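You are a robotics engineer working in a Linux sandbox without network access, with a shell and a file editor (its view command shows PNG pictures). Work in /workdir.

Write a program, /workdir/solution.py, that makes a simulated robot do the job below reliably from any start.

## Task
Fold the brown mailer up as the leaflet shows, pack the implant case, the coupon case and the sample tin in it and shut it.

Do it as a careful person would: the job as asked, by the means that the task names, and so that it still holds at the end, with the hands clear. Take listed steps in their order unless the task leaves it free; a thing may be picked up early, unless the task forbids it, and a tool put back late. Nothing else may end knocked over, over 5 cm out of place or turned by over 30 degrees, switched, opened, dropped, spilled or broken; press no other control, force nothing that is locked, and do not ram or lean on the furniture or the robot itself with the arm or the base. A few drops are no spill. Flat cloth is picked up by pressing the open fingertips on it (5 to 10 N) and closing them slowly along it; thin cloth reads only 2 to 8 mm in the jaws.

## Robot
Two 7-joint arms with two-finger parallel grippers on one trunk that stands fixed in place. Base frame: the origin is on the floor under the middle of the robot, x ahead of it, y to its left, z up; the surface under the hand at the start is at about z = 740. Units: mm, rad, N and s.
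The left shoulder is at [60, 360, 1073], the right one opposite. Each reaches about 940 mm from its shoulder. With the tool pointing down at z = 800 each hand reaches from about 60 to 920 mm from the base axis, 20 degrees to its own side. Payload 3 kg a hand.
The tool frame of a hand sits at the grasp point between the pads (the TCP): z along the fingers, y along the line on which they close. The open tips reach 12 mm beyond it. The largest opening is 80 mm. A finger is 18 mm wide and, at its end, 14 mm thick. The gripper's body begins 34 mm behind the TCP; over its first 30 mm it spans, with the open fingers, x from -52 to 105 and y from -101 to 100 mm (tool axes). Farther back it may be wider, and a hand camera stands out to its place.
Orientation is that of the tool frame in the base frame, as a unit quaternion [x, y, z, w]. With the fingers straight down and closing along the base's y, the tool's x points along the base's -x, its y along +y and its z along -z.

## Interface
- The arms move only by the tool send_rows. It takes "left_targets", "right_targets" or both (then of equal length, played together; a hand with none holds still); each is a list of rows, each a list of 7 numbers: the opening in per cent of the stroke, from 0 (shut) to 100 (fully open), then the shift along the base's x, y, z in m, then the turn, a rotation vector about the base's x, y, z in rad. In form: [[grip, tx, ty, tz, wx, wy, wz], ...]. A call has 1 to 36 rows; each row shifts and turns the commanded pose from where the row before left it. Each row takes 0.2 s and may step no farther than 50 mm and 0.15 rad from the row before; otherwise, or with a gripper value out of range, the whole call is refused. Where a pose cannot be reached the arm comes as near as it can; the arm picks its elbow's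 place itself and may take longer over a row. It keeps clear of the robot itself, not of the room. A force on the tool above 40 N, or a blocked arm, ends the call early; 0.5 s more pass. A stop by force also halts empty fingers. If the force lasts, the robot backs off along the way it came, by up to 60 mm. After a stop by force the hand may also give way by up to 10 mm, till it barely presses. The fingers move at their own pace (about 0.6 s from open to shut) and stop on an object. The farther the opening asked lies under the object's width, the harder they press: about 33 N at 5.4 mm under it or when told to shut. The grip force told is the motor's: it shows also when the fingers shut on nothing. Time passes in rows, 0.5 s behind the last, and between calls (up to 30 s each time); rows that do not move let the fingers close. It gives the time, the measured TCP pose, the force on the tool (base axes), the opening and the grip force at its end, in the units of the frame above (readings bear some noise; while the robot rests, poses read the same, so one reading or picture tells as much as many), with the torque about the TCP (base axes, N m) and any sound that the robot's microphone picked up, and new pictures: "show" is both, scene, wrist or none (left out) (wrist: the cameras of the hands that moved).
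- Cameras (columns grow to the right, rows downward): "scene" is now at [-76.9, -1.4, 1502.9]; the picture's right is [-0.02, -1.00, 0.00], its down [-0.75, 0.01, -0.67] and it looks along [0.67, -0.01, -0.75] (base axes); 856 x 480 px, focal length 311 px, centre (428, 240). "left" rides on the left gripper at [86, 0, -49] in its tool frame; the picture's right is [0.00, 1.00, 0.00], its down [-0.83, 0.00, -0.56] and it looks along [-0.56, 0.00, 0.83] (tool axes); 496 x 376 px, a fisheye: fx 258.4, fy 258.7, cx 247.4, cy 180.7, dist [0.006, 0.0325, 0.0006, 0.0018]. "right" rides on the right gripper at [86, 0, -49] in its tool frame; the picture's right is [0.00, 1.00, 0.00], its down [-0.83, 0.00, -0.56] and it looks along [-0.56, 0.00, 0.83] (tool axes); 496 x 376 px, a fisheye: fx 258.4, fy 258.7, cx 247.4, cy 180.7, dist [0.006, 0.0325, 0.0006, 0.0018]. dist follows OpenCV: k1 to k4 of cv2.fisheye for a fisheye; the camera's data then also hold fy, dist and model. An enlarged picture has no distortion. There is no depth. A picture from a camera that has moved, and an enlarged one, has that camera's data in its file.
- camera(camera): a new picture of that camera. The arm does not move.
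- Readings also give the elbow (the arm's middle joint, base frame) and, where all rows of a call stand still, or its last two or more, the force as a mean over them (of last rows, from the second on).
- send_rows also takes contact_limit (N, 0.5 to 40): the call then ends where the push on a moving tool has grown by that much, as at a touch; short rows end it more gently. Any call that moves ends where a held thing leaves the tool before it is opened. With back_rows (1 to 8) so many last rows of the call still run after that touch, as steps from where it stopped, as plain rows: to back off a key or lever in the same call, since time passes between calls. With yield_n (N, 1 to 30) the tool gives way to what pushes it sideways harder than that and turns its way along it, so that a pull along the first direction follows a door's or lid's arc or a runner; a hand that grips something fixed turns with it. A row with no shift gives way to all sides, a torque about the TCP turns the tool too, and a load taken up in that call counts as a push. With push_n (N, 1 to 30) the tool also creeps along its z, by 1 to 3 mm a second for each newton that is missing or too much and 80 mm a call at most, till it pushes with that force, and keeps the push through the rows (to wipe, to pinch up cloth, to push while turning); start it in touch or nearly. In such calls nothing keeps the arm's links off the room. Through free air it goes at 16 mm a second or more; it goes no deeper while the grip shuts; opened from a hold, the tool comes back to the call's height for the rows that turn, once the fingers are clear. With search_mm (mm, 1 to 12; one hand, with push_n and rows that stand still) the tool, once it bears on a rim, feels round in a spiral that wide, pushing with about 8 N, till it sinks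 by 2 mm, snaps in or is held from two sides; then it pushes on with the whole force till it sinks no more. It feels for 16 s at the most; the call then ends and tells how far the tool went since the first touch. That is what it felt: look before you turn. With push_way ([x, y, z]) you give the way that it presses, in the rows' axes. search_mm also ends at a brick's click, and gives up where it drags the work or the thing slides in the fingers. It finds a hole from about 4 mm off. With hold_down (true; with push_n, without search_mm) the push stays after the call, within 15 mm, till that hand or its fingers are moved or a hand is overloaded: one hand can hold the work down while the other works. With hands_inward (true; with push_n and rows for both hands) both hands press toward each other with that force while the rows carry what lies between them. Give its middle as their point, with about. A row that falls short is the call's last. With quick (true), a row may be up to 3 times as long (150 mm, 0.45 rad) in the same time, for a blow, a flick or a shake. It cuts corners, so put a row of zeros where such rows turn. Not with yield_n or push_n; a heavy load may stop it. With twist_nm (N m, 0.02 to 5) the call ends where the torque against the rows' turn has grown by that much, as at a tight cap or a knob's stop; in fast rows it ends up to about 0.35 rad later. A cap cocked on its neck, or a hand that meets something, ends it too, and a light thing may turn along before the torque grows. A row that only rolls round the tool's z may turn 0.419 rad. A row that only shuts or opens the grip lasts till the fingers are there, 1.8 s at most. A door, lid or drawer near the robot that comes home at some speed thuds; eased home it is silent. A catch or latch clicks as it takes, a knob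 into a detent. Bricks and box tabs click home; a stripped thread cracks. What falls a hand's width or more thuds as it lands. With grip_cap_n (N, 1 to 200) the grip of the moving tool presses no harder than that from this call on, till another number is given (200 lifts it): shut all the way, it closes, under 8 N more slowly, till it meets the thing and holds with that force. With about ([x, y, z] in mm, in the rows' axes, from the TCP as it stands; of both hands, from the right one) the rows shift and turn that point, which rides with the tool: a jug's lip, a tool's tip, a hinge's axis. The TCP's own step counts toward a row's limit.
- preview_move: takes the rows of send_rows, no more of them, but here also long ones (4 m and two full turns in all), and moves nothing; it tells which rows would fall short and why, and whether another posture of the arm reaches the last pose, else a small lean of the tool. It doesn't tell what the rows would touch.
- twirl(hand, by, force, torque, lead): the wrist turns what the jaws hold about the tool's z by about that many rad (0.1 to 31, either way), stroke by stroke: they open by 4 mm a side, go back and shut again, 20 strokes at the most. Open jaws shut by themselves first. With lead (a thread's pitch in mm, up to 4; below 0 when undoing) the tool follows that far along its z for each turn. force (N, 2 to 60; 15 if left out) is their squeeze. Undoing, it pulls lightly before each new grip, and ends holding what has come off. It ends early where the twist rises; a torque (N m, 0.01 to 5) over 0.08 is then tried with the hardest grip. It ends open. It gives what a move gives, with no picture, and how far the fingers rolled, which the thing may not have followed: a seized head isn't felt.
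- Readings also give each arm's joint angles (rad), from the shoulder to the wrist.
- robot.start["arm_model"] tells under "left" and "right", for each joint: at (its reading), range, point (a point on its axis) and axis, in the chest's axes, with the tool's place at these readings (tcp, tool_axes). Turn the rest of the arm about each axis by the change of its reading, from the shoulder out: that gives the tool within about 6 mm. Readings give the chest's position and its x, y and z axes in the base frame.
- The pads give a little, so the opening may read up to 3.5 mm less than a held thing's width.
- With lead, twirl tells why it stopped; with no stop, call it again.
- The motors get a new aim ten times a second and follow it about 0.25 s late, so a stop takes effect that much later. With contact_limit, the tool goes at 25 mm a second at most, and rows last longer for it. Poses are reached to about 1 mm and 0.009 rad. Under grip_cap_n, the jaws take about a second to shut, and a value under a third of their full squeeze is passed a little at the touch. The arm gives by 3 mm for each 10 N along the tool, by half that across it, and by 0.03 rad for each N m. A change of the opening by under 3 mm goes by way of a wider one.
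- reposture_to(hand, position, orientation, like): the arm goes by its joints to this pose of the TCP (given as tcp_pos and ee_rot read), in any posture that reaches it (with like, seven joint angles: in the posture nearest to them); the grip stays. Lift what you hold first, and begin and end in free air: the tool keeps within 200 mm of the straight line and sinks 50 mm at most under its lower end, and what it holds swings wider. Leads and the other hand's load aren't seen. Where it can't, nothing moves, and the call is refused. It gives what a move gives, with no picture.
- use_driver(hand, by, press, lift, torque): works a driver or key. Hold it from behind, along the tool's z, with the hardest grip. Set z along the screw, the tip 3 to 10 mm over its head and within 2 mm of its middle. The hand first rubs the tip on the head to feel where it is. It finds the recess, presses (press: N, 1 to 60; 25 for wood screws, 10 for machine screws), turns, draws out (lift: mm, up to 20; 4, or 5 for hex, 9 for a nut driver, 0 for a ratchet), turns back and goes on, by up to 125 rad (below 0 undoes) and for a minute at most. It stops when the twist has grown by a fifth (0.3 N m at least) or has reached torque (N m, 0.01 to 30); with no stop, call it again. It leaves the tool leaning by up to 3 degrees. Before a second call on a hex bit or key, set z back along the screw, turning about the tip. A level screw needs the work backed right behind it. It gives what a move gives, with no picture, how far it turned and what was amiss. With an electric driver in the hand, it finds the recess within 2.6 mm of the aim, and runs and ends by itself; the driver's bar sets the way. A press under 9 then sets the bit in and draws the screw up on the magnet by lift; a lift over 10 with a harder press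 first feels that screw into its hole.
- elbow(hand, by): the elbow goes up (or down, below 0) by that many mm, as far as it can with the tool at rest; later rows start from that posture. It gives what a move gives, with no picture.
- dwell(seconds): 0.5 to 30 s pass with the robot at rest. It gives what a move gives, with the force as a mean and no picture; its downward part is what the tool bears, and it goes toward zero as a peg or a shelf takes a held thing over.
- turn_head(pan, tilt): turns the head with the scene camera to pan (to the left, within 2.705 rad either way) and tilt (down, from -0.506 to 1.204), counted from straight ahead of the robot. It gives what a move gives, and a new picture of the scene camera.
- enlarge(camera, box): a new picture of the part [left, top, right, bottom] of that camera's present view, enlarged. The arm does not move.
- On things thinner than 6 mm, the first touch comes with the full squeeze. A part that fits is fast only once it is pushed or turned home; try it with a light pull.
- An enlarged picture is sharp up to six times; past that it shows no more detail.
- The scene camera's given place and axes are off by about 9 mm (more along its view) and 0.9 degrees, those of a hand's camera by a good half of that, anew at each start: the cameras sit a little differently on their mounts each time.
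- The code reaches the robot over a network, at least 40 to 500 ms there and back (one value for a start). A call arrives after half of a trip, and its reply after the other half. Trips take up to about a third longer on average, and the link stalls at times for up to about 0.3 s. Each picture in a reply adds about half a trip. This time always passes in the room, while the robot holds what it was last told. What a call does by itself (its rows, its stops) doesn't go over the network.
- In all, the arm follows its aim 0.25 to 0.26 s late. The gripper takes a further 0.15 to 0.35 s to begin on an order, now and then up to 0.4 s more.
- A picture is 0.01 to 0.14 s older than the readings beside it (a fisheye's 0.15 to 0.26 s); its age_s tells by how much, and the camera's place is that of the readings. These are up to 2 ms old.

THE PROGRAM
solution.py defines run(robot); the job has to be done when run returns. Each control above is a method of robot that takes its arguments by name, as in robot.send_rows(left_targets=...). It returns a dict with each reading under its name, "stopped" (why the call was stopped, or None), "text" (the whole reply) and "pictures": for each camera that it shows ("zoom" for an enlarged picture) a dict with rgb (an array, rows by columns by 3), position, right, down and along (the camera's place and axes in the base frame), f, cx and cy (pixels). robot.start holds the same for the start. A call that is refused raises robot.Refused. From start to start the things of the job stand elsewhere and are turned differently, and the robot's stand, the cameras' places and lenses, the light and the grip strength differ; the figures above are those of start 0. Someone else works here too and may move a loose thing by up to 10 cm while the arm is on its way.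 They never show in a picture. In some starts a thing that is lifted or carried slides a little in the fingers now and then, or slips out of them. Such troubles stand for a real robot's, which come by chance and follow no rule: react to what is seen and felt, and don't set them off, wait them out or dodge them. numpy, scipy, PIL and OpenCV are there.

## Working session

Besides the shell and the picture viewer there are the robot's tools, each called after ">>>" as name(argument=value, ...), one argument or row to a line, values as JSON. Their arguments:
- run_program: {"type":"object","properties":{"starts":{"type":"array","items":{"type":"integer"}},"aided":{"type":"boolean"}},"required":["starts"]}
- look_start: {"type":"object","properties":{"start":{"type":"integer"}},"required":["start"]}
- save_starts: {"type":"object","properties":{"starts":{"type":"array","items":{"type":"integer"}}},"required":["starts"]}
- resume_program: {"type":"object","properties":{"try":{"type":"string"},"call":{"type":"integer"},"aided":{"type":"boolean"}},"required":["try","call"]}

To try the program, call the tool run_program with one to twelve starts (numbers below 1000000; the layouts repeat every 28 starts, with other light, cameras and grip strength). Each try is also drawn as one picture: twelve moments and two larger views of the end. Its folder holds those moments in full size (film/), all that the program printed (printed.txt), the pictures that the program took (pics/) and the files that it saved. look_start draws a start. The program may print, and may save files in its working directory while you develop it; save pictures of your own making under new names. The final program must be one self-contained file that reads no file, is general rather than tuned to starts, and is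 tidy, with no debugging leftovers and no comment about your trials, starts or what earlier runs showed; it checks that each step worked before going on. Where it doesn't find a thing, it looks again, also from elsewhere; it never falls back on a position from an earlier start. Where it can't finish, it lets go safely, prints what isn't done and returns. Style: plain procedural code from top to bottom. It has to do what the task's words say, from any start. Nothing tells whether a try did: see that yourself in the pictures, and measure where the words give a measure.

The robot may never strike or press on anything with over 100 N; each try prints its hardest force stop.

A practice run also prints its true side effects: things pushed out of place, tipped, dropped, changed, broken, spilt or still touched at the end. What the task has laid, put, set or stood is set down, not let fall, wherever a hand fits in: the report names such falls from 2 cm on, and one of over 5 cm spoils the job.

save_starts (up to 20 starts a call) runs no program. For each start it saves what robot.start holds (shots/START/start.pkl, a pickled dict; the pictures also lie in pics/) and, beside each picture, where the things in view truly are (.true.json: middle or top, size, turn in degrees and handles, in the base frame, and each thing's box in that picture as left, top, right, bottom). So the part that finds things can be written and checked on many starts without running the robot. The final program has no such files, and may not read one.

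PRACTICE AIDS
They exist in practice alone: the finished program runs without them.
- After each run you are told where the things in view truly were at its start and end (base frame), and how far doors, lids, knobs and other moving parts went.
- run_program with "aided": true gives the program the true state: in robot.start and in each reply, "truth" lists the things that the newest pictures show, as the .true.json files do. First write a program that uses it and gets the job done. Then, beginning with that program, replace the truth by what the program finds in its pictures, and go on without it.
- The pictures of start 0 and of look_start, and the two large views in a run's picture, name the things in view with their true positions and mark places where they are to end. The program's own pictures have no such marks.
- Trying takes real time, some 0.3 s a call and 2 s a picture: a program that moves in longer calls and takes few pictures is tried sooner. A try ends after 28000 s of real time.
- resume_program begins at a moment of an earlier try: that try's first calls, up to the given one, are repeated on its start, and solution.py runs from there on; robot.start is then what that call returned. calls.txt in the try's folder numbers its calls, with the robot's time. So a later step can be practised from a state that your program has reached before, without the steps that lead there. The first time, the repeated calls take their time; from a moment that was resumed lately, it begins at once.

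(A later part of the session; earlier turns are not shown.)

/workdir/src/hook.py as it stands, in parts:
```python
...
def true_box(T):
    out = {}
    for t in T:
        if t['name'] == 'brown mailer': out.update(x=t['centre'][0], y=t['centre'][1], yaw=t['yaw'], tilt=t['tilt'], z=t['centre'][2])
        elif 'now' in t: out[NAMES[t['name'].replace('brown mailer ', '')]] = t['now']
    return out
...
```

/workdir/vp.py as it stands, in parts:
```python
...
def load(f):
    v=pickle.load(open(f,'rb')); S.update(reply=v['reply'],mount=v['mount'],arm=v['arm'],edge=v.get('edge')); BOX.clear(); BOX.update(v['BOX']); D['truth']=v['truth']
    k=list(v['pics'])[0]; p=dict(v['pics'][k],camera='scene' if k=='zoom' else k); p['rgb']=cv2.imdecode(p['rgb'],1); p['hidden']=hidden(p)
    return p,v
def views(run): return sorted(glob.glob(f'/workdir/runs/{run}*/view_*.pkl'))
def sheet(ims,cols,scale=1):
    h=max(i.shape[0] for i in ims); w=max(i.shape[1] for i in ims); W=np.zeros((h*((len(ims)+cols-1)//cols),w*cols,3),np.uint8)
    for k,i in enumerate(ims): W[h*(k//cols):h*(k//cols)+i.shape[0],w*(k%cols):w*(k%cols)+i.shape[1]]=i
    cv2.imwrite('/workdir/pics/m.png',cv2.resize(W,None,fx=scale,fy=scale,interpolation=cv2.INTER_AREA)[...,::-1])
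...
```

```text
truly, parts that move: brown mailer right inner wall turns from 90 (shut) to 0 (open) degrees: -0 at the start, -0 to 109.9 on the way, 84.9 at the end; brown mailer right wall top turns from 90 (shut) to 0 (open) degrees: -0 at the start, -0.5 to 97.8 on the way, 94.5 at the end; brown mailer right outer wall turns from 90 (shut) to 0 (open) degrees: -0 at the start, -1.7 to 90.3 on the way, 89.6 at the end; brown mailer tuck flap turns from 90 (shut) to 0 (open) degrees: -0 at the start, -0 to 113.2 on the way, 88 at the end; brown mailer right front ear turns from 90 (shut) to 0 (open) degrees: -0 at the start, -30.6 to 172 on the way, 89.5 at the end; brown mailer lid turns from 90 (shut) to 0 (open) degrees: -0 at the start, -102 to 91.6 on the way, 91.5 at the end; brown mailer right back ear turns from 90 (shut) to 0 (open) degrees: 0 at the start, -3.4 to 138.9 on the way, 89.4 at the end; brown mailer right lid wing turns from 90 (shut) to 0 (open) degrees: 0 at the start, 0 to 172 on the way, 103.2 at the end
The mailer is folded, packed and shut.

start 65: the program ran to its end; ended at 702 s after 328 calls; force stops 3, the hardest at 47 N; side effects: none; picture: runs/109_start65/film.png
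truly, at the start (base frame, mm): brown mailer middle [425.0, 162.0, 741.0], turned -115.0 degrees; implant case middle [338.0, 436.0, 749.0], turned 158.0 degrees; brown mailer inside top [429.0, 160.0, 743.0], turned -115.0 degrees; coupon case middle [438.0, -238.0, 748.0], turned 98.0 degrees; sample tin middle [481.0, -112.0, 749.0], turned -26.0 degrees; brown mailer left front ear middle [396.0, 300.0, 741.0], turned to -0.0 degrees (shut 90.0, open 0.0); brown mailer left outer wall middle [479.0, 278.0, 741.0], turned to -0.0 degrees (shut 90.0, open 0.0); brown mailer left wall top middle [495.0, 312.0, 741.0], turned to -0.0 degrees (shut 90.0, open 0.0); brown mailer left inner wall middle [511.0, 346.0, 741.0], turned to -0.0 degrees (shut 90.0, open 0.0); brown mailer front wall middle [347.0, 198.0, 741.0], turned to 0.0 degrees (shut 90.0, open 0.0); brown mailer left back ear middle [549.0, 228.0, 741.0], turned to 0.0 degrees (shut 90.0, open 0.0); brown mailer right inner wall middle [339.0, -22.0, 741.0], turned to -0.0 degrees (shut 90.0, open 0.0); brown mailer right wall top middle [355.0, 12.0, 741.0], turned to -0.0 degrees (shut 90.0, open 0.0); brown mailer right back ear middle [454.0, 24.0, 741.0], turned to 0.0 degrees (shut 90.0, open 0.0); brown mailer back wall middle [503.0, 126.0, 741.0], turned to -0.0 degrees (shut 90.0, open 0.0); brown mailer right outer wall middle [371.0, 46.0, 741.0], turned to -0.0 degrees (shut 90.0, open 0.0)
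truly, at the end (base frame, mm): brown mailer middle [505.0, 10.0, 741.0], turned -93.0 degrees; implant case middle [338.0, 436.0, 749.0], turned 158.0 degrees; brown mailer inside top [509.0, 10.0, 743.0], turned -93.0 degrees; coupon case middle [431.0, -359.0, 748.0], turned 0.0 degrees; sample tin middle [569.0, -315.0, 749.0], turned -26.0 degrees; brown mailer right inner wall middle [498.0, -119.0, 833.0], turned to 2.4 degrees (shut 90.0, open 0.0); brown mailer right wall top middle [498.0, -127.0, 797.0], turned to 52.5 degrees (shut 90.0, open 0.0); brown mailer left wall top middle [509.0, 101.0, 811.0], turned to 84.6 degrees (shut 90.0, open 0.0); brown mailer left lid wing middle [608.0, 113.0, 838.0], turned to -0.2 degrees (shut 90.0, open 0.0); brown mailer left front ear middle [478.0, 102.0, 776.0], turned to 89.4 degrees (shut 90.0, open 0.0); brown mailer right lid wing middle [598.0, -101.0, 838.0], turned to -0.3 degrees (shut 90.0, open 0.0); brown mailer left outer wall middle [509.0, 104.0, 776.0], turned to 89.6 degrees (shut 90.0, open 0.0); brown mailer right outer wall middle [499.0, -106.0, 768.0], turned to 48.9 degrees (shut 90.0, open 0.0); brown mailer left inner wall middle [509.0, 97.0, 778.0], turned to 94.8 degrees (shut 90.0, open 0.0); brown mailer left back ear middle [541.0, 99.0, 776.0], turned to 89.4 degrees (shut 90.0, open 0.0); brown mailer right front ear middle [470.0, -77.0, 776.0], turned to 93.0 degrees (shut 90.0, open 0.0)
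truly, parts that move: brown mailer left front ear turns from 90 (shut) to 0 (open) degrees: -0 at the start, -28.8 to 172 on the way, 89.4 at the end; brown mailer left outer wall turns from 90 (shut) to 0 (open) degrees: -0 at the start, -1.9 to 90.3 on the way, 89.6 at the end; brown mailer left wall top turns from 90 (shut) to 0 (open) degrees: -0 at the start, -0.5 to 98.3 on the way, 84.6 at the end; brown mailer left inner wall turns from 90 (shut) to 0 (open) degrees: -0 at the start, -0 to 109.8 on the way, 94.8 at the end; brown mailer front wall turns from 90 (shut) to 0 (open) degrees: 0 at the start, -5.8 to 149.4 on the way, 86.7 at the end; brown mailer left back ear turns from 90 (shut) to 0 (open) degrees: 0 at the start, -1.8 to 136.6 on the way, 89.4 at the end; brown mailer right inner wall turns from 90 (shut) to 0 (open) degrees: -0 at the start, -0 to 12.1 on the way, 2.4 at the end; brown mailer right wall top turns from 90 (shut) to 0 (open) degrees: -0 at the start, -0.5 to 94.8 on the way, 52.5 at the end
Trying to lock the right wall: a move was stopped (stopped in row 6 (right hand): the force on the tool passed its limit at 46 N (the readings are from after the stop); the commanded pose is now the measured one).
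Trying to lock the right wall: a move was stopped (stopped in row 7 (right hand): the force on the tool passed its limit at 46 N (the readings are from after the stop); the commanded pose is now the measured one).
Trying to lock the right wall: a move was stopped (stopped in row 6 (right hand): the force on the tool passed its limit at 47 N (the readings are from after the stop); the commanded pose is now the measured one).
Not done: I could not lock the right wall (a move was stopped (stopped in row 6 (right hand): the force on the tool passed its limit at 47 N (the readings are from after the stop); the commanded pose is now the measured one)), nor do the steps after it.

start 66: the program ran to its end; ended at 937 s after 438 calls; force stops 0; side effects: none; picture: runs/109_start66/film.png
truly, at the start (base frame, mm): brown mailer middle [368.0, -82.0, 741.0], turned -82.0 degrees; implant case middle [516.0, 245.0, 749.0], turned 65.0 degrees; brown mailer inside top [372.0, -82.0, 743.0], turned -82.0 degrees; coupon case middle [310.0, -315.0, 748.0], turned 10.0 degrees; sample tin middle [475.0, -467.0, 749.0], turned -140.0 degrees; brown mailer left lid wing middle [523.0, 46.0, 741.0], turned to 0.0 degrees (shut 90.0, open 0.0); brown mailer left back ear middle [437.0, 40.0, 741.0], turned to 0.0 degrees (shut 90.0, open 0.0); brown mailer right inner wall middle [395.0, -283.0, 741.0], turned to -0.0 degrees (shut 90.0, open 0.0); brown mailer lid middle [537.0, -60.0, 741.0], turned to -0.0 degrees (shut 90.0, open 0.0); brown mailer back wall middle [454.0, -71.0, 741.0], turned to -0.0 degrees (shut 90.0, open 0.0); brown mailer left outer wall middle [352.0, 45.0, 741.0], turned to -0.0 degrees (shut 90.0, open 0.0); brown mailer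 left wall top middle [347.0, 82.0, 741.0], turned to -0.0 degrees (shut 90.0, open 0.0); brown mailer right wall top middle [390.0, -247.0, 741.0], turned to -0.0 degrees (shut 90.0, open 0.0); brown mailer left inner wall middle [342.0, 119.0, 741.0], turned to -0.0 degrees (shut 90.0, open 0.0); brown mailer tuck flap middle [617.0, -49.0, 741.0], turned to -0.0 degrees (shut 90.0, open 0.0); brown mailer right outer wall middle [385.0, -209.0, 741.0], turned to -0.0 degrees (shut 90.0, open 0.0)
truly, at the end (base frame, mm): brown mailer middle [502.0, 14.0, 741.0], turned -95.0 degrees; brown mailer left wall top middle [511.0, 103.0, 810.0], turned to 93.1 degrees (shut 90.0, open 0.0); brown mailer left outer wall middle [511.0, 107.0, 776.0], turned to 89.6 degrees (shut 90.0, open 0.0); brown mailer left lid wing middle [511.0, 95.0, 787.0], turned to 89.1 degrees (shut 90.0, open 0.0); brown mailer right wall top middle [494.0, -76.0, 810.0], turned to 94.0 degrees (shut 90.0, open 0.0); brown mailer left inner wall middle [510.0, 100.0, 777.0], turned to 86.3 degrees (shut 90.0, open 0.0); brown mailer right outer wall middle [493.0, -80.0, 776.0], turned to 89.6 degrees (shut 90.0, open 0.0); brown mailer right front ear middle [465.0, -73.0, 774.0], turned to 89.5 degrees (shut 90.0, open 0.0); brown mailer right inner wall middle [494.0, -72.0, 776.0], turned to 85.4 degrees (shut 90.0, open 0.0); brown mailer right lid wing middle [496.0, -62.0, 787.0], turned to 103.2 degrees (shut 90.0, open 0.0); brown mailer lid middle [504.0, 13.0, 812.0], turned to 88.1 degrees (shut 90.0, open 0.0); brown mailer tuck flap middle [454.0, 18.0, 783.0], turned to 91.5 degrees (shut 90.0, open 0.0); brown mailer front wall middle [451.0, 18.0, 776.0], turned to 90.3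 degrees (shut 90.0, open 0.0); leaflet middle [791.0, -201.0, 873.0], turned -102.0 degrees
truly, parts that move: brown mailer left lid wing turns from 90 (shut) to 0 (open) degrees: 0 at the start, -1.8 to 105.5 on the way, 89.1 at the end; brown mailer left back ear turns from 90 (shut) to 0 (open) degrees: 0 at the start, -2.8 to 140.9 on the way, 89.5 at the end; brown mailer right inner wall turns from 90 (shut) to 0 (open) degrees: -0 at the start, -0 to 114 on the way, 85.4 at the end; brown mailer lid turns from 90 (shut) to 0 (open) degrees: -0 at the start, -103.3 to 88.1 on the way, 88.1 at the end; brown mailer back wall turns from 90 (shut) to 0 (open) degrees: -0 at the start, -2.1 to 138 on the way, 90 at the end; brown mailer left outer wall turns from 90 (shut) to 0 (open) degrees: -0 at the start, -1.2 to 90.4 on the way, 89.6 at the end; brown mailer left wall top turns from 90 (shut) to 0 (open) degrees: -0 at the start, -0.5 to 98.4 on the way, 93.1 at the end; brown mailer right wall top turns from 90 (shut) to 0 (open) degrees: -0 at the start, -0.5 to 97.6 on the way, 94 at the end
The mailer is folded, packed and shut.

start 67: the program ran to its end; ended at 947 s after 433 calls; force stops 0; side effects: none; picture: runs/109_start67/film.png
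truly, at the start (base frame, mm): brown mailer middle [456.0, 42.0, 741.0], turned -64.0 degrees; implant case middle [470.0, 528.0, 749.0], turned -105.0 degrees; brown mailer inside top [460.0, 44.0, 743.0], turned -64.0 degrees; coupon case middle [683.0, -86.0, 748.0], turned -38.0 degrees; sample tin middle [450.0, -285.0, 749.0], turned -56.0 degrees; brown mailer left lid wing middle [561.0, 214.0, 741.0], turned to 0.0 degrees (shut 90.0, open 0.0); brown mailer left back ear middle [482.0, 181.0, 741.0], turned to 0.0 degrees (shut 90.0, open 0.0); brown mailer tuck flap middle [682.0, 153.0, 741.0], turned to -0.0 degrees (shut 90.0, open 0.0); brown mailer lid middle [609.0, 118.0, 741.0], turned to -0.0 degrees (shut 90.0, open 0.0); brown mailer right inner wall middle [546.0, -140.0, 741.0], turned to -0.0 degrees (shut 90.0, open 0.0); brown mailer back wall middle [534.0, 80.0, 741.0], turned to -0.0 degrees (shut 90.0, open 0.0); brown mailer left wall top middle [383.0, 191.0, 741.0], turned to -0.0 degrees (shut 90.0, open 0.0); brown mailer right wall top middle [530.0, -107.0, 741.0], turned to -0.0 degrees (shut 90.0, open 0.0); brown mailer left inner wall middle [367.0, 224.0, 741.0], turned to -0.0 degrees (shut 90.0, open 0.0); brown mailer left outer wall middle [400.0, 157.0, 741.0], turned to -0.0 degrees (shut 90.0, open 0.0); brown mailer right back ear middle [582.0, -22.0, 741.0], turned to 0.0 degrees (shut 90.0, open 0.0)
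truly, at the end (base frame, mm): brown mailer middle [496.0, -1.0, 741.0], turned -92.0 degrees; brown mailer right wall top middle [493.0, -91.0, 810.0], turned to 94.2 degrees (shut 90.0, open 0.0); brown mailer left wall top middle [500.0, 89.0, 810.0], turned to 94.0 degrees (shut 90.0, open 0.0); brown mailer right outer wall middle [492.0, -95.0, 776.0], turned to 89.6 degrees (shut 90.0, open 0.0); brown mailer right front ear middle [464.0, -90.0, 775.0], turned to 89.5 degrees (shut 90.0, open 0.0); brown mailer left outer wall middle [500.0, 92.0, 776.0], turned to 89.6 degrees (shut 90.0, open 0.0); brown mailer right inner wall middle [493.0, -88.0, 776.0], turned to 85.2 degrees (shut 90.0, open 0.0); brown mailer left lid wing middle [503.0, 81.0, 786.0], turned to 89.1 degrees (shut 90.0, open 0.0); brown mailer left inner wall middle [500.0, 85.0, 776.0], turned to 85.4 degrees (shut 90.0, open 0.0); brown mailer right lid wing middle [496.0, -77.0, 786.0], turned to 103.2 degrees (shut 90.0, open 0.0); brown mailer lid middle [499.0, -1.0, 811.0], turned to 90.2 degrees (shut 90.0, open 0.0)
truly, parts that move: brown mailer left lid wing turns from 90 (shut) to 0 (open) degrees: 0 at the start, -1.6 to 110.7 on the way, 89.1 at the end; brown mailer left back ear turns from 90 (shut) to 0 (open) degrees: 0 at the start, -3 to 142.8 on the way, 89.4 at the end; brown mailer tuck flap turns from 90 (shut) to 0 (open) degrees: -0 at the start, -0 to 110.8 on the way, 89.2 at the end; brown mailer lid turns from 90 (shut) to 0 (open) degrees: -0 at the start, -102.5 to 90.3 on the way, 90.2 at the end; brown mailer right inner wall turns from 90 (shut) to 0 (open) degrees: -0 at the start, -0 to 111.3 on the way, 85.2 at the end; brown mailer back wall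 turns from 90 (shut) to 0 (open) degrees: -0 at the start, -2 to 138.2 on the way, 89.1 at the end; brown mailer left wall top turns from 90 (shut) to 0 (open) degrees: -0 at the start, -0.5 to 98.5 on the way, 94 at the end; brown mailer right wall top turns from 90 (shut) to 0 (open) degrees: -0 at the start, -0.5 to 99 on the way, 94.2 at the end
The mailer is folded, packed and shut.
```

```bash
cd /workdir; W=210 ./lg 109_start40 2 | sed -n '/push_blank/,$p' | head -60
```

```text
#69 push_blank:1113 |l [-154.5 -75.2 9. ] F[0.3 -0.8 0.3] w0.1 |r [153.5 74.6 9.5] F[0.9 -0.1 0.8] w0.1
#70 <genexpr>:1114 |l [-155. -75.1 1.1] F[-0.4 -1.1 -0.7] w0.1 |r [153.3 74.3 2.3] F[1.3 0.2 1.4] w0.1
#71 <genexpr>:1114 |l [-155.1 -75. 1.3] F[-0.3 0.6 0.1] w0.1 |r [153.3 74.4 2. ] F[0.1 0.2 0.2] w0.1
#72 <genexpr>:1114 |l [-155.1 -75. 1.3] F[0.4 0.1 0. ] w0.1 |r [154.4 74.6 0.9] F[-0.2 -0.2 -0.9] w0.1
#73 <genexpr>:1114 |l [-148.7 -68.2 1.8] F[-0.9 0.5 0.3] w0.1 |r [149. 68.6 0.4] F[0.3 -0.4 -0.5] w0.1
#74 <genexpr>:1114 |l [-148.7 -68.3 1.8] F[-0.1 -0.2 0.7] w0.1 |r [149.1 68.2 1.4] F[0.5 0.4 0.6] w0.1
#75 push_blank:1121 |l [-96.3 -81.9 1.5] F[-0.1 0.5 -1.1] w0.1 |r [182.1 89.9 1.7] F[-0.1 0.2 0.3] w0.1
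#76 push_blank:1121 |l [-106.5 -84.4 0.3] F[0.3 -0.6 -0.3] w7.7 |r [182.6 84.1 1.6] F[1.1 -0.3 0.3] w0.1 > ['stopped in row 20 (left hand): the force on the tool passed its limit at 40 N (the readings are from 
 !! TROUBLE a move was stopped (stopped in row 20 (left hand): the force on the tool passed its limit at 40 N (the readings are from after the stop); the commanded pose is now the measured one)
 share 0.85/438 at 409 88 -105 err u0.3 v0.8 yaw-0 
 share 0.84/436 at 409 88 -105 err u0.4 v0.7 yaw-0 
 item implant case [668. 467.3 179. ] [667, 464, 749] 179 0
 item coupon case [470.2 -359.8 1. ] [471, -359, 748] 0 0
 item sample tin [591.3 -315.9 95.4] [592, -315, 749] 96 0
#88 push_blank:1113 |l [-154.5 -74.5 9.5] F[-0.2 -0.1 0.2] w0 |r [154.9 74.8 9.2] F[0.1 -0.4 0.2] w0.1
#89 <genexpr>:1114 |l [-154.8 -73.4 2.4] F[-0.4 0.5 0.1] w0 |r [154.5 74.4 1.8] F[0. -0.4 -0.2] w0.1
#90 <genexpr>:1114 |l [-154.9 -73.5 2.5] F[-0.2 -0.3 -0.3] w0 |r [154.5 74.5 2.1] F[-0.3 -0.6 0.2] w0.1
#91 <genexpr>:1114 |l [-154.8 -73.6 1. ] F[-0.1 -0.7 -0.1] w0 |r [154.4 74.5 0.7] F[-0.7 0.6 0.1] w0.1
#92 <genexpr>:1114 |l [-149.3 -68.1 1. ] F[0.2 0.5 -0.3] w0 |r [148.2 69.4 1.5] F[-0.2 0.4 0.2] w0.1
#93 <genexpr>:1114 |l [-149.4 -68.4 1. ] F[-0.2 -0.4 -0.2] w0 |r [148.1 69.2 1.5] F[-0.5 -0. -0.8] w0.1
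#94 push_blank:1121 |l [-134.6 -75.7 0.3] F[0.1 -0.5 0. ] w0 |r [166.7 74.1 0.5] F[0.5 0.2 0.3] w0.1 > ['stopped in row 8 (left hand): the force on the tool passed its limit at 40 N (the readings are from after
 !! TROUBLE a move was stopped (stopped in row 8 (left hand): the force on the tool passed its limit at 40 N (the readings are from after the stop); the commanded pose is now the measured one)
 share 0.85/439 at 408 79 -103 err u1 v0.1 yaw-0 
 share 0.84/439 at 408 79 -103 err u0.9 v0.2 yaw-0 
 item implant case [668.2 467.5 178. ] [667, 464, 749] 179 0
 item coupon case [470.2 -359.9 1. ] [471, -359, 748] 0 0
 item sample tin [591.3 -315.9 95.4] [592, -315, 749] 96 0
#106 push_blank:1113 |l [-154.4 -74.2 7.7] F[0.4 0.9 0.5] w0 |r [155.7 74.3 9.5] F[-0.5 -0.5 0.4] w0.1
#107 <genexpr>:1114 |l [-153.9 -74.1 0.4] F[-0.2 -0.7 0.1] w0 |r [154.6 73.7 2. ] F[0.3 -0.2 -0.1] w0.1
#108 <genexpr>:1114 |l [-154. -74.1 0.6] F[-0.1 0.6 -0.6] w0 |r [154.2 74.6 2. ] F[-0.8 -1.2 -0.2] w0.1
#109 <genexpr>:1114 |l [-154. -74.1 2.6] F[-0.1 0.1 -0.2] w0 |r [154.7 73.5 1.2] F[0.1 0. 0.6] w0.1
#110 <genexpr>:1114 |l [-148.5 -69.6 1.3] F[-0. -0.3 -0.3] w0 |r [147.8 68.2 1.4] F[0.2 0.4 0.3] w0.1
#111 <genexpr>:1114 |l [-148.5 -69.5 1.3] F[-0.9 0.3 0.2] w0 |r [147.9 68.2 1.3] F[0.3 0.3 0.4] w0.1
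#112 push_blank:1121 |l [-93.1 -95.2 1.1] F[0.1 0.3 -0.4] w0 |r [185.4 76.2 1. ] F[0. 0. -0.4] w0.1
#113 push_blank:1121 |l [-106.6 -94.8 0.9] F[-1.1 1.3 0.4] w0 |r [179.7 70.2 0.1] F[-0.4 0.5 -1.1] w0.1 > ['stopped in row 21 (left hand): the force on the tool passed its limit at 40 N (the readings are from a
 !! TROUBLE a move was stopped (stopped in row 21 (left hand): the force on the tool passed its limit at 40 N (the readings are from after the stop); the commanded pose is now the measured one)
#115 rise:402 |l [-106.3 -94.8 56.9] F[1.3 0. 0.2] w0 |r [179.7 70.1 0.1] F[-0.3 -0.7 0.7] w0.1 > ["left : row 2 (row 2: the arm would meet the robot's body; short by 9 mm and 0 rad)"]
 !! a pose was out of reach
#116 raise_elbow:408 elbow |l [-106.4 -94.7 56.9] F[0.1 -1.4 0.2] w0 |r [179.7 70.1 0. ] F[0.1 0.3 0. ] w0.1 > ['left : row 1']
#117 rise:402 |l [-106.4 -94.7 56.9] F[0.8 -0. 0.2] w0 |r [179.7 70.1 0. ] F[-0.3 0.6 -0.1] w0.1 > ["left : row 1 (row 1: the arm would meet the robot's body; short by 29 mm and 0 rad)"]
 !! a pose was out of reach
#118 raise_elbow:408 elbow |l [-106.3 -94.7 56.9] F[-0.9 -0.3 0.6] w0 |r [179.7 70.1 0. ] F[0. 0.6 -0.3] w0.1 > ['left : row 1']
#119 rise:402 |l [-106.3 -94.7 56.9] F[0.8 0.1 -0.3] w0 |r [179.7 70.1 0. ] F[-0.3 -0.8 -0.3] w0.1 > ["left : row 1 (row 1: the arm would meet the robot's body; short by 27 mm and 0 rad)"]
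 !! a pose was out of reach
#120 raise_elbow:408 elbow |l [-106.3 -94.7 56.9] F[0.3 -0.1 -1.2] w0 |r [179.7 70.1 0. ] F[0.2 -0.3 0.1] w0.1 > ['left : row 1']
#121 rise:402 |l [-106.4 -94.7 56.9] F[-1.3 0.7 -0.4] w0 |r [179.7 70.1 0. ] F[0.6 0.5 0.1] w0.1 > ["left : row 1 (row 1: the arm would meet the robot's body; short by 27 mm and 0 rad)"]
 !! a pose was out of reach
#122 raise_elbow:408 elbow |l [-106.4 -94.7 56.9] F[-0. 0.2 0.6] w0 |r [179.7 70.1 0. ] F[-1. -0.2 -0.6] w0.1 > ['left : row 1']
 share 0.86/417 at 378 2 -93 err u0.2 v0.5 yaw-0.3 
 !! a move was stopped (stopped in row 21 (left hand): the force on the tool passed its limit at 40 N (the readings are from after the stop); the commanded pose is now the measured one)
```

```bash
cd /workdir; W=210 ./lg 109_start65 14 | grep -v latch_side | head -50; echo; W=210 ./lg 109_start59 13 14; W=210 ./lg 109_start59 16 17;  ./sm 109_start41 | grep -B2 -A2 stopped
```

```text
== step 14 lock the left wall call 246 real 518
#248 lock_left_wall:1445 |l [-62.4 -52. 28.9] F[-0.3 -0.5 0.9] w2.9 |r [94. 46.9 50.5] F[0.2 -0.1 0.6] w48.1
#249 lock_left_wall:1446 |l [-63.7 -52.3 28.3] F[-1.8 0.6 0.2] w2.9 |r [89.1 48. 50.9] F[2.1 0.6 -0.4] w2.9
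#250 lock_left_wall:1448 |l [-63.4 -52.2 28.2] F[-0.4 0.2 0.6] w2.9 |r [89.5 36.5 49.2] F[0.1 -0.8 3. ] w2.9
#255 lock_left_wall:1451 |l [-398.4 -54.2 247.6] F[-1.2 -0.5 0.1] w27.7 |r [89.3 36.4 49.3] F[1.3 -2. 6.6] w2.9
 share 0.83/332 at 494 3 -89 err u-0.2 v-0.6 yaw-0.3 F=87/95 B=65/60 Lid=-51/-36 eBL=68/71 eFR=93/97 eBR=90/90 oR=35/36
#258 stand_side_wall:1394 |l [-263.8 -27.2 46.5] F[-0.1 -0.6 -0.6] w45.7 |r [89.4 37.4 49.2] F[0.4 -0. 8.1] w2.9
#259 stand_side_wall:1395 |l [-127.4 -28.9 128.6] F[-0. -0.9 0.5] w45.6 |r [89.1 37.5 49.2] F[1.1 0.7 6.7] w2.9
#260 lock_left_wall:1455 |l [-127.7 -29. 128.7] F[0. 0.1 0.4] w45.5 |r [90.1 20.9 39.6] F[-1.8 0.4 5.4] w3
#261 lock_left_wall:1456 |l [-127.7 -29.2 128.6] F[-0.5 -0.5 0.7] w45.5 |r [89.9 20.9 39.5] F[2. -1.8 11.8] w2.9
#262 roll_side_wall:1407 |l [-75.1 -27.5 74.5] F[0.2 2. 1.1] w45.6 |r [89.7 20.7 39.2] F[0.5 -2.3 12.8] w2.9
#263 roll_side_wall:1408 |l [-81.5 -27.1 33.1] F[0.7 0.3 1.6] w29.4 |r [89.7 20.7 39.1] F[1.9 -1.6 12. ] w2.9
#264 roll_side_wall:1409 |l [-81.1 -27.2 32.8] F[1. 1.1 1.6] w29.3 |r [90.1 19.7 39.5] F[-1.4 -0.5 0.5] w3
 share 0.85/396 at 501 6 -93 err u-0.5 v-0.6 yaw-0.2 eFL=90/90 eBL=89/90 oL=90/90 tL=82/81 iL=97/99 eFR=93/97 oR=34/35
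== step 15 lock the right wall call 278 real 602
#280 press_top:1466 |l [-84.4 1.5 80.7] F[0.1 0.5 -0.1] w47.5 |r [408.8 -50.6 247.6] F[-0.9 0.2 -0.8] w27.9
#281 press_top:1467 |l [-84.3 1.3 76.4] F[0. -0.9 2.8] w47.4 |r [408.8 -50.7 247.6] F[-0.3 1.1 0.6] w27.9
#282 press_top:1467 |l [-84.2 1.4 76.2] F[-0.6 -2.5 11. ] w47.4 |r [408.9 -50.9 247.6] F[0.2 -0.1 0.9] w27.9
#284 stand_side_wall:1394 |l [-84.3 1.7 76.2] F[0.1 -2.1 10.9] w47.6 |r [261. -0.6 49.5] F[1.8 -0.8 1.9] w45.4
#285 stand_side_wall:1395 |l [-84.7 2.2 76.1] F[0.5 -1.8 9.5] w47.6 |r [128. 0. 128.8] F[1. 0.2 0.1] w45.7
#286 roll_side_wall:1407 |l [-84.7 2.3 76.1] F[-1.1 -1.3 10.8] w47.6 |r [74.6 0.3 74.6] F[1.3 -0.1 0.9] w45.6
#287 roll_side_wall:1408 |l [-84.7 3. 76.4] F[-0.9 1.2 1.1] w47.5 |r [73. 1.2 69.8] F[0.8 -1.5 4.9] w37.4 > ['stopped in row 6 (right hand): the force on the tool passed its limit at 46 N (the readings are from
 !! TROUBLE a move was stopped (stopped in row 6 (right hand): the force on the tool passed its limit at 46 N (the readings are from after the stop); the commanded pose is now the measured one)
 share 0.75/395 at 503 10 -93 err u0.3 v-1.1 yaw-0.4 eFL=89/90 eBL=89/90 oL=90/90 tL=84/81 iL=95/99 eFR=93/97 oR=48/45 tR=46/0
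#298 press_top:1466 |l [-84.2 0.7 80.4] F[-0.3 0.6 -0.7] w47.6 |r [412.9 -54.9 247.6] F[0.1 0.7 0.3] w29.1
#299 press_top:1467 |l [-84.2 0.6 76.3] F[0.1 -0.5 2.4] w47.5 |r [412.9 -55. 247.7] F[-0.4 0.4 0.1] w29.1
#300 press_top:1467 |l [-84.3 0.7 76.1] F[-0.2 -3.2 10.7] w47.5 |r [412.9 -55.2 247.7] F[-0.2 -0.2 -0.3] w29.1
#302 stand_side_wall:1394 |l [-84.4 1.1 76.2] F[0.4 -2.5 9.5] w47.5 |r [248. -0.1 71. ] F[-0.5 0.5 0.5] w46.5
#303 stand_side_wall:1395 |l [-84.5 1.3 76.4] F[1.1 -1.6 11. ] w47.5 |r [127.3 -0.1 128.3] F[0.8 -0.4 0.3] w46.5
#304 roll_side_wall:1407 |l [-84.4 1.3 76.4] F[0.7 -2.2 9.8] w47.5 |r [74.7 0.1 74.9] F[0.1 0.6 1.3] w46.5
#305 roll_side_wall:1408 |l [-84.5 2.4 76.3] F[-0.2 1.2 2. ] w47.5 |r [73.4 1. 71. ] F[-0. 0.7 2. ] w37 > ['stopped in row 7 (right hand): the force on the tool passed its limit at 46 N (the readings are from a
 !! TROUBLE a move was stopped (stopped in row 7 (right hand): the force on the tool passed its limit at 46 N (the readings are from after the stop); the commanded pose is now the measured one)
 share 0.75/391 at 504 10 -93 err u0.5 v-1.2 yaw-0.3 eFL=89/90 eBL=89/90 oL=90/90 tL=84/81 iL=95/99 eFR=93/97 oR=49/48 tR=52/0
#314 press_top:1466 |l [-84.4 -0.2 80.1] F[0.7 0.7 0. ] w47.7 |r [413.3 -55. 247.8] F[0.5 -0.3 -0.1] w29.5
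#315 press_top:1467 |l [-84.4 -0.2 76.3] F[1.3 -1.5 5.1] w47.8 |r [413.3 -55.1 247.9] F[0. -0.2 0.1] w29.5
#316 press_top:1467 |l [-84.4 -0.2 76.2] F[0.2 -2. 10. ] w47.8 |r [413.3 -55.2 247.9] F[-0.1 0.1 0.1] w29.5
#318 stand_side_wall:1394 |l [-84.4 0.1 76.2] F[0.8 -1.6 9. ] w47.8 |r [244.6 0.6 76.1] F[-0.7 -0.1 0.3] w46.3
#319 stand_side_wall:1395 |l [-84.5 0.2 76.2] F[-0.3 -0.7 8.9] w47.8 |r [127.5 0.3 128.2] F[-0.1 -0.5 -0.3] w46.3
#320 roll_side_wall:1407 |l [-84.5 0.3 76.2] F[-0.2 -1.2 10.2] w47.8 |r [75.6 -0.9 75.3] F[-0.6 0.1 2.8] w46.6
#321 roll_side_wall:1408 |l [-84.8 1.5 76.3] F[-1.2 -0.7 5.1] w47.4 |r [71.1 1. 71.3] F[-0.1 0.6 1.8] w37.5 > ['stopped in row 6 (right hand): the force on the tool passed its limit at 47 N (the readings are fr
 !! TROUBLE a move was stopped (stopped in row 6 (right hand): the force on the tool passed its limit at 47 N (the readings are from after the stop); the commanded pose is now the measured one)
 share 0.75/394 at 505 10 -93 err u0.4 v-0.2 yaw-0.4 eFL=89/90 eBL=89/90 oL=90/90 tL=85/81 iL=95/99 eFR=93/97 oR=49/48 tR=52/0
 !! a move was stopped (stopped in row 6 (right hand): the force on the tool passed its limit at 47 N (the readings are from after the stop); the commanded pose is now the measured one)

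== step 13 start the right wall call 196 real 427
 share 0.87/414 at 494 0 -89 err u0.1 v-0.8 yaw-0.5 eFL=93/97 eBL=72/72 oL=37/37 eFR=93/97 eBR=72/73
 item implant case [550.8 511.4 137. ] [550, 508, 749] 137 0
 item coupon case [637.8 -301.5 1. ] [636, -300, 748] 0 0
 item sample tin [523.7 -340.2 122. ] [522, -339, 749] 122 0
#204 pinch_front:1285 |l [-62.5 -43.9 28.3] F[0.1 1.1 0.1] w72.2 |r [399.4 -67.5 247.8] F[0.8 -0. 0.6] w27.5
#205 pinch_front:1286 |l [-62.4 -51.5 27.7] F[0.8 -0.9 1.3] w2.8 |r [399.4 -67.6 247.8] F[0.1 -0.6 -0.3] w27.5
#207 start_side_wall:1370 |l [-62.1 -51.5 27.9] F[-0.5 0.2 0. ] w2.8 |r [207.5 -1.3 146.1] F[0.5 0.2 -0.3] w79.9
#208 start_side_wall:1371 |l [-67.2 -51.2 32.3] F[0.1 -0.2 0. ] w2.8 |r [207.3 -1.4 146.3] F[-1. 0.2 -0.3] w79.9
#209 start_side_wall:1372 |l [-67.2 -51.3 32.4] F[0.3 -0.7 0. ] w2.8 |r [207.7 -0.5 36.5] F[0.2 -0.6 -0.3] w79.9
#210 start_side_wall:1373 |l [-67.1 -51.3 32.4] F[-0.2 0. 0.3] w2.8 |r [185.9 0.4 41.2] F[-0.1 0.4 0.5] w79.9
#211 start_side_wall:1374 |l [-62.7 -51.9 29. ] F[-1.5 0.5 1.6] w2.8 |r [160.3 -0. 84.4] F[-0.9 -0.2 0.2] w79.9
#212 start_side_wall:1375 |l [-62.3 -51.9 28.6] F[0.6 0.1 1. ] w2.8 |r [89.7 -1.5 122.5] F[0.1 0.5 0. ] w29.8
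#213 start_side_wall:1376 |l [-62.4 -51.9 28.5] F[-0.6 0.4 2. ] w2.8 |r [188.6 0.9 69.2] F[0.1 0.2 -0.8] w29.8
 share 0.88/223 at 495 -2 -89 err u-0.4 v-0.9 yaw-0 F=90/98 B=55/55 eFL=93/97 eBL=72/72 oL=36/37 eFR=93/97 eBR=72/73
 !! the right wall has not begun to rise
 !! TROUBLE the right wall has not begun to rise
 share 0.87/417 at 495 -2 -89 err u-0.6 v-1.1 yaw0 eFL=93/97 eBL=72/72 oL=36/36 eFR=93/97 eBR=72/72
 share 0.87/417 at 495 -2 -89 err u-0.6 v-1.1 yaw0 eFL=93/97 eBL=72/72 oL=36/36 eFR=93/97 eBR=72/72
 item implant case [550.7 511.4 137. ] [550, 508, 749] 137 0
 item coupon case [637.8 -301.5 1. ] [636, -300, 748] 0 0
 item sample tin [523.4 -340. 123. ] [522, -339, 749] 122 0
#226 pinch_front:1285 |l [-60.9 -44.3 28.2] F[0.8 -0.1 0.5] w72 |r [397.6 -71.8 247.8] F[0.3 -0.9 -0.2] w29.8
#227 pinch_front:1286 |l [-61.1 -51. 28.2] F[-0. -0.3 0.1] w2.6 |r [397.6 -71.7 247.8] F[-0.7 -0.7 -0.4] w29.8
#229 start_side_wall:1370 |l [-61.1 -51.1 28.5] F[0.9 -0.6 -0.2] w2.6 |r [208.2 0.1 146.2] F[-0.6 0. 0.7] w80.1
#230 start_side_wall:1371 |l [-67.3 -51. 33.7] F[-0.4 -0.5 -0.1] w2.6 |r [208.1 -0.1 146.3] F[-0. -0.5 -0.8] w80.1
#231 start_side_wall:1372 |l [-67.3 -51.1 33.7] F[0.7 0.7 0.3] w2.6 |r [207.3 -0. 34.3] F[0.4 0.2 0.4] w80.1
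#232 start_side_wall:1373 |l [-67.1 -51. 33.7] F[0.1 1.1 -0.2] w2.6 |r [186.5 -1. 39.4] F[1.2 -0.1 0.1] w80.1
#233 start_side_wall:1374 |l [-62.5 -50.8 28.5] F[0.1 0.8 -0.3] w2.6 |r [160.7 -0.2 82.6] F[0.7 -0.2 -1. ] w80.1
#234 start_side_wall:1375 |l [-62.3 -50.8 28. ] F[-1. 0.3 -0.6] w2.6 |r [89.9 -1.3 121.1] F[0.2 0.6 -1.6] w30.6
#235 start_side_wall:1376 |l [-62.1 -50.8 28.1] F[-0.2 0.1 -0.6] w2.6 |r [189.9 0.2 66.7] F[0.3 0.1 -0.6] w30.1
 share 0.86/217 at 497 -0 -89 err u-0.3 v-1.1 yaw-0.3 F=90/99 B=55/56 eFL=93/97 eBL=72/72 oL=36/36 eFR=93/97 eBR=72/73 oR=36/36
== step 14 lock the left wall call 239 real 512
== step 16 seat the left wall call 295 real 641
#297 press_top:1466 |l [-78.5 0.2 79.7] F[0.2 -0.3 -0.7] w47.6 |r [401.4 -70.2 248. ] F[-0.2 0.1 -0.5] w28.2
#298 press_top:1467 |l [-78.7 -0.1 74.1] F[0.4 0.2 -0.6] w47.6 |r [401.4 -70.2 248. ] F[0.3 -0.1 0.3] w28.2
#299 press_top:1467 |l [-78.6 0. 71.9] F[-1.1 -1.1 2.9] w47.6 |r [401.4 -70.3 248. ] F[0.2 0.6 -0.6] w28.2
#300 press_top:1467 |l [-78.4 0.4 69.8] F[-0.7 0.7 1.7] w47.6 |r [401.4 -70.3 248. ] F[0.7 0.6 0.8] w28.2 > ['stopped in row 3 (left hand): the force on the tool passed its limit at 40 N (the readings are from 
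 !! TROUBLE a move was stopped (stopped in row 3 (left hand): the force on the tool passed its limit at 40 N (the readings are from after the stop); the commanded pose is now the measured one)
 share 0.80/355 at 500 2 -90 err u-0.3 v-1.8 yaw-0.1 eFL=89/90 eBL=89/90 oL=90/90 tL=95/81 iL=85/99 eFR=89/81 oR=90/90 tR=82/81 iR=97/99
#306 press_top:1466 |l [-80.1 -0.1 78.5] F[-0.7 0. -0.8] w47.6 |r [401.7 -70.7 248. ] F[0.1 -0.3 -0.1] w28.2
#307 press_top:1467 |l [-79.3 0.2 72.8] F[-0.8 0.7 0.1] w47.6 |r [401.7 -70.7 248. ] F[-0.4 -0.3 -0.1] w28.2
#308 press_top:1467 |l [-79.4 0.2 71.6] F[0.1 0.2 2.4] w47.5 |r [401.7 -70.8 248. ] F[-0.1 0.6 -0.6] w28.2
#309 press_top:1467 |l [-78.7 0.2 71.2] F[-3.3 -3.3 18.5] w47.5 |r [401.6 -71.1 248.2] F[-0.3 0.2 -0.6] w28.2
 share 0.81/355 at 500 1 -90 err u-0.6 v-1.7 yaw-0.1 eFL=89/90 eBL=89/90 oL=90/90 tL=94/94 iL=85/85 eFR=89/81 oR=90/90 tR=82/81 iR=97/99
== step 17 seat the right wall call 314 real 671
== step 2 slide the blank to the table's edge call 13 
 share 0.83/409 at 507 43 -115 err u0.8 v0.1 yaw-0.0 
#27 set_down:1008  > ["stopped in row 3 (right hand): the force on the tool changed by as much as was asked; the commanded pose now lies on the row's line, as far along as t"]
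 share 0.90/210 at 426 23 -92 err u0.8 v-0.2 yaw-0.3 
 share 0.89/208 at 421 22 -90 err u0.4 v0.0 yaw0.1 
--
 share 0.77/399 at 499 3 -90 err u1.1 v0.1 yaw0.1 eFL=90/90 eBL=89/90 oL=90/90 tL=82/81 iL=97/99 eFR=93/97 oR=35/36
== step 15 lock the right wall call 249 
#258 roll_side_wall:1408  > ['stopped in row 6 (left hand): the force on the tool passed its limit at 40 N (the readings are from after the stop); the commanded pose is now the mea']
 share 0.78/354 at 501 8 -90 err u0.6 v-0.1 yaw0.3 eFL=89/90 eBL=89/90 oL=90/90 tL=87/81 iL=93/99 eFR=89/81 oR=90/90 tR=85/81 iR=94/99
== step 16 seat the left wall call 276 
--
== step 20 pack the sample tin call 338 
 share 0.79/358 at 501 8 -90 err u0.6 v-0.0 yaw0.3 eFL=89/90 eBL=89/90 oL=90/90 tL=94/94 iL=85/85 eFR=89/81 oR=90/90 tR=94/94 iR=85/85
#353 set_down:1008  > ["stopped in row 7 (right hand): the force on the tool changed by as much as was asked; the commanded pose now lies on the row's line, as far along as t"]
== step 21 shut the lid call 359 
 share 0.81/354 at 501 8 -90 err u0.6 v-0.1 yaw0.3 eFL=89/90 eBL=89/90 oL=90/90 tL=94/94 iL=85/85 eFR=89/81 wR=-0/-7 oR=90/90 tR=94/94 iR=85/85
 share 0.95/166 at 507 8 -93 err u1.4 v0.1 yaw-0.3 F=88/98 B=88/88 Lid=32/32 T=86/87 wL=87/87 tL=94/94 eBR=89/84 wR=103/103 oR=90/90 tR=94/94 iR=85/85
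#397 tuck_in:1623  > ['stopped in row 4 (left hand): the held thing left the tool; the commanded pose is now the measured one']
 share 0.96/220 at 508 8 -93 err u1.1 v0.1 yaw0.3 eFL=90/90 eBL=90/90 wL=89/90 oL=90/90 tL=94/94 iL=86/85 eFR=90/83 eBR=90/84 oR=90/90 tR=95/94 iR=85/85
```

```bash
cd /workdir; sed -n '/^#6[89] /,/^#77 /p;/^#9[34] /p;/^#11[123] /p' runs/109_start40/joints.txt; grep -h -e 'push_blank' runs/10[0-9]_start{12,40}/log.txt | grep -c stopped;  ls runs/109_start65/view_2[6-9]* runs/109_start65/view_3*; cat > /tmp/q.py <<'E'
exec(open('vp.py').read())
ims=[]
for f in views('109_start65')[-5:]:
    p,v=load(f); print(f,{k:round(x,1) for k,x in true_box(v['truth']).items()}); ims.append(p['rgb'])
sheet([ims[0],ims[1],ims[2],ims[4]],2,0.9)
E
python3 - < /tmp/q.py
```

```text
#68 push_blank room 228 L [63, -41, -60, 153, -42, 58, -81] R [-45, 19, 90, 132, -25, 51, -2]
#69 push_blank room 230 L [124, -31, -135, 150, -73, 23, -61] R [-5, 41, 42, 129, -56, 32, 19]
#70 <genexpr> room 230 L [125, -33, -136, 149, -75, 23, -59] R [-4, 42, 41, 128, -58, 31, 19]
#71 <genexpr> room 231 L [125, -33, -136, 149, -75, 23, -59] R [-4, 42, 41, 128, -58, 31, 19]
#72 <genexpr> room 232 L [125, -33, -136, 149, -75, 23, -59] R [-4, 42, 41, 128, -58, 31, 19]
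#73 <genexpr> room 215 L [126, -33, -136, 148, -75, 23, -58] R [-3, 42, 41, 128, -58, 31, 20]
#74 <genexpr> room 215 L [126, -33, -136, 148, -75, 23, -58] R [-3, 42, 41, 128, -58, 31, 20]
#75 push_blank room 215 L [131, -31, -136, 152, -79, 22, -41] R [-8, 40, 41, 132, -59, 29, 12]
#76 push_blank room 223 L [134, -32, -133, 155, -85, 23, -25] R [-13, 38, 41, 136, -61, 27, 3]
#77 let_go room 223 L [131, -30, -130, 156, -81, 23, -28] R [-13, 38, 41, 136, -61, 27, 3]
#93 <genexpr> room 216 L [118, -45, -121, 154, -92, 38, -25] R [-17, 42, 45, 134, -66, 32, 7]
#94 push_blank room 224 L [120, -46, -120, 154, -93, 39, -20] R [-20, 41, 46, 135, -67, 31, 3]
#111 <genexpr> room 215 L [127, -38, -126, 154, -88, 30, -21] R [-19, 42, 46, 134, -66, 32, 4]
#112 push_blank room 215 L [134, -39, -124, 156, -91, 32, -3] R [-24, 40, 46, 138, -68, 30, -4]
#113 push_blank room 219 L [140, -41, -122, 156, -92, 34, 12] R [-28, 38, 45, 140, -70, 28, -12]
3
runs/109_start65/view_278.pkl
runs/109_start65/view_296.pkl
runs/109_start65/view_312.pkl
runs/109_start65/view_328.pkl
/workdir/runs/109_start65/view_256.pkl {'x': 493.0, 'y': 3.0, 'yaw': -89.0, 'tilt': 0, 'z': 742.0, 'right back ear': 89.9, 'right wall': 34.8, 'right front ear': 92.9, 'right strip': 1.3, 'right wing': -0.0, 'back': 64.8, 'right inner wall': 1.3, 'lid': -50.9, 'front': 86.7, 'left back ear': 68.3, 'tuck': 0.8}
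/workdir/runs/109_start65/view_278.pkl {'x': 500.0, 'y': 7.0, 'yaw': -93.0, 'tilt': 0, 'z': 741.0, 'right inner wall': 1.2, 'right strip': 1.2, 'left strip': 82.5, 'right wing': -0.4, 'left wing': -0.3, 'right wall': 34.2, 'left front ear': 89.5, 'left wall': 89.6, 'left inner wall': 96.8, 'right front ear': 92.8, 'left back ear': 89.4}
/workdir/runs/109_start65/view_296.pkl {'x': 502.0, 'y': 10.0, 'yaw': -93.0, 'tilt': 0, 'z': 741.0, 'right inner wall': 1.5, 'right strip': 46.0, 'left strip': 84.3, 'left wing': -0.3, 'right wing': -0.4, 'left front ear': 89.4, 'left wall': 89.6, 'right wall': 48.1, 'left inner wall': 95.1, 'left back ear': 89.4, 'right front ear': 92.8}
/workdir/runs/109_start65/view_312.pkl {'x': 503.0, 'y': 10.0, 'yaw': -93.0, 'tilt': 0, 'z': 741.0, 'right inner wall': 1.5, 'right strip': 51.9, 'left strip': 84.4, 'left wing': -0.3, 'left front ear': 89.4, 'right wing': -0.3, 'left wall': 89.6, 'right wall': 48.6, 'left inner wall': 95.0, 'left back ear': 89.4, 'right front ear': 93.1}
/workdir/runs/109_start65/view_328.pkl {'x': 505.0, 'y': 10.0, 'yaw': -93.0, 'tilt': 0, 'z': 741.0, 'right inner wall': 2.4, 'right strip': 52.5, 'left strip': 84.6, 'left wing': -0.2, 'left front ear': 89.4, 'right wing': -0.3, 'left wall': 89.6, 'right wall': 48.9, 'left inner wall': 94.8, 'left back ear': 89.4, 'right front ear': 93.0}
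```

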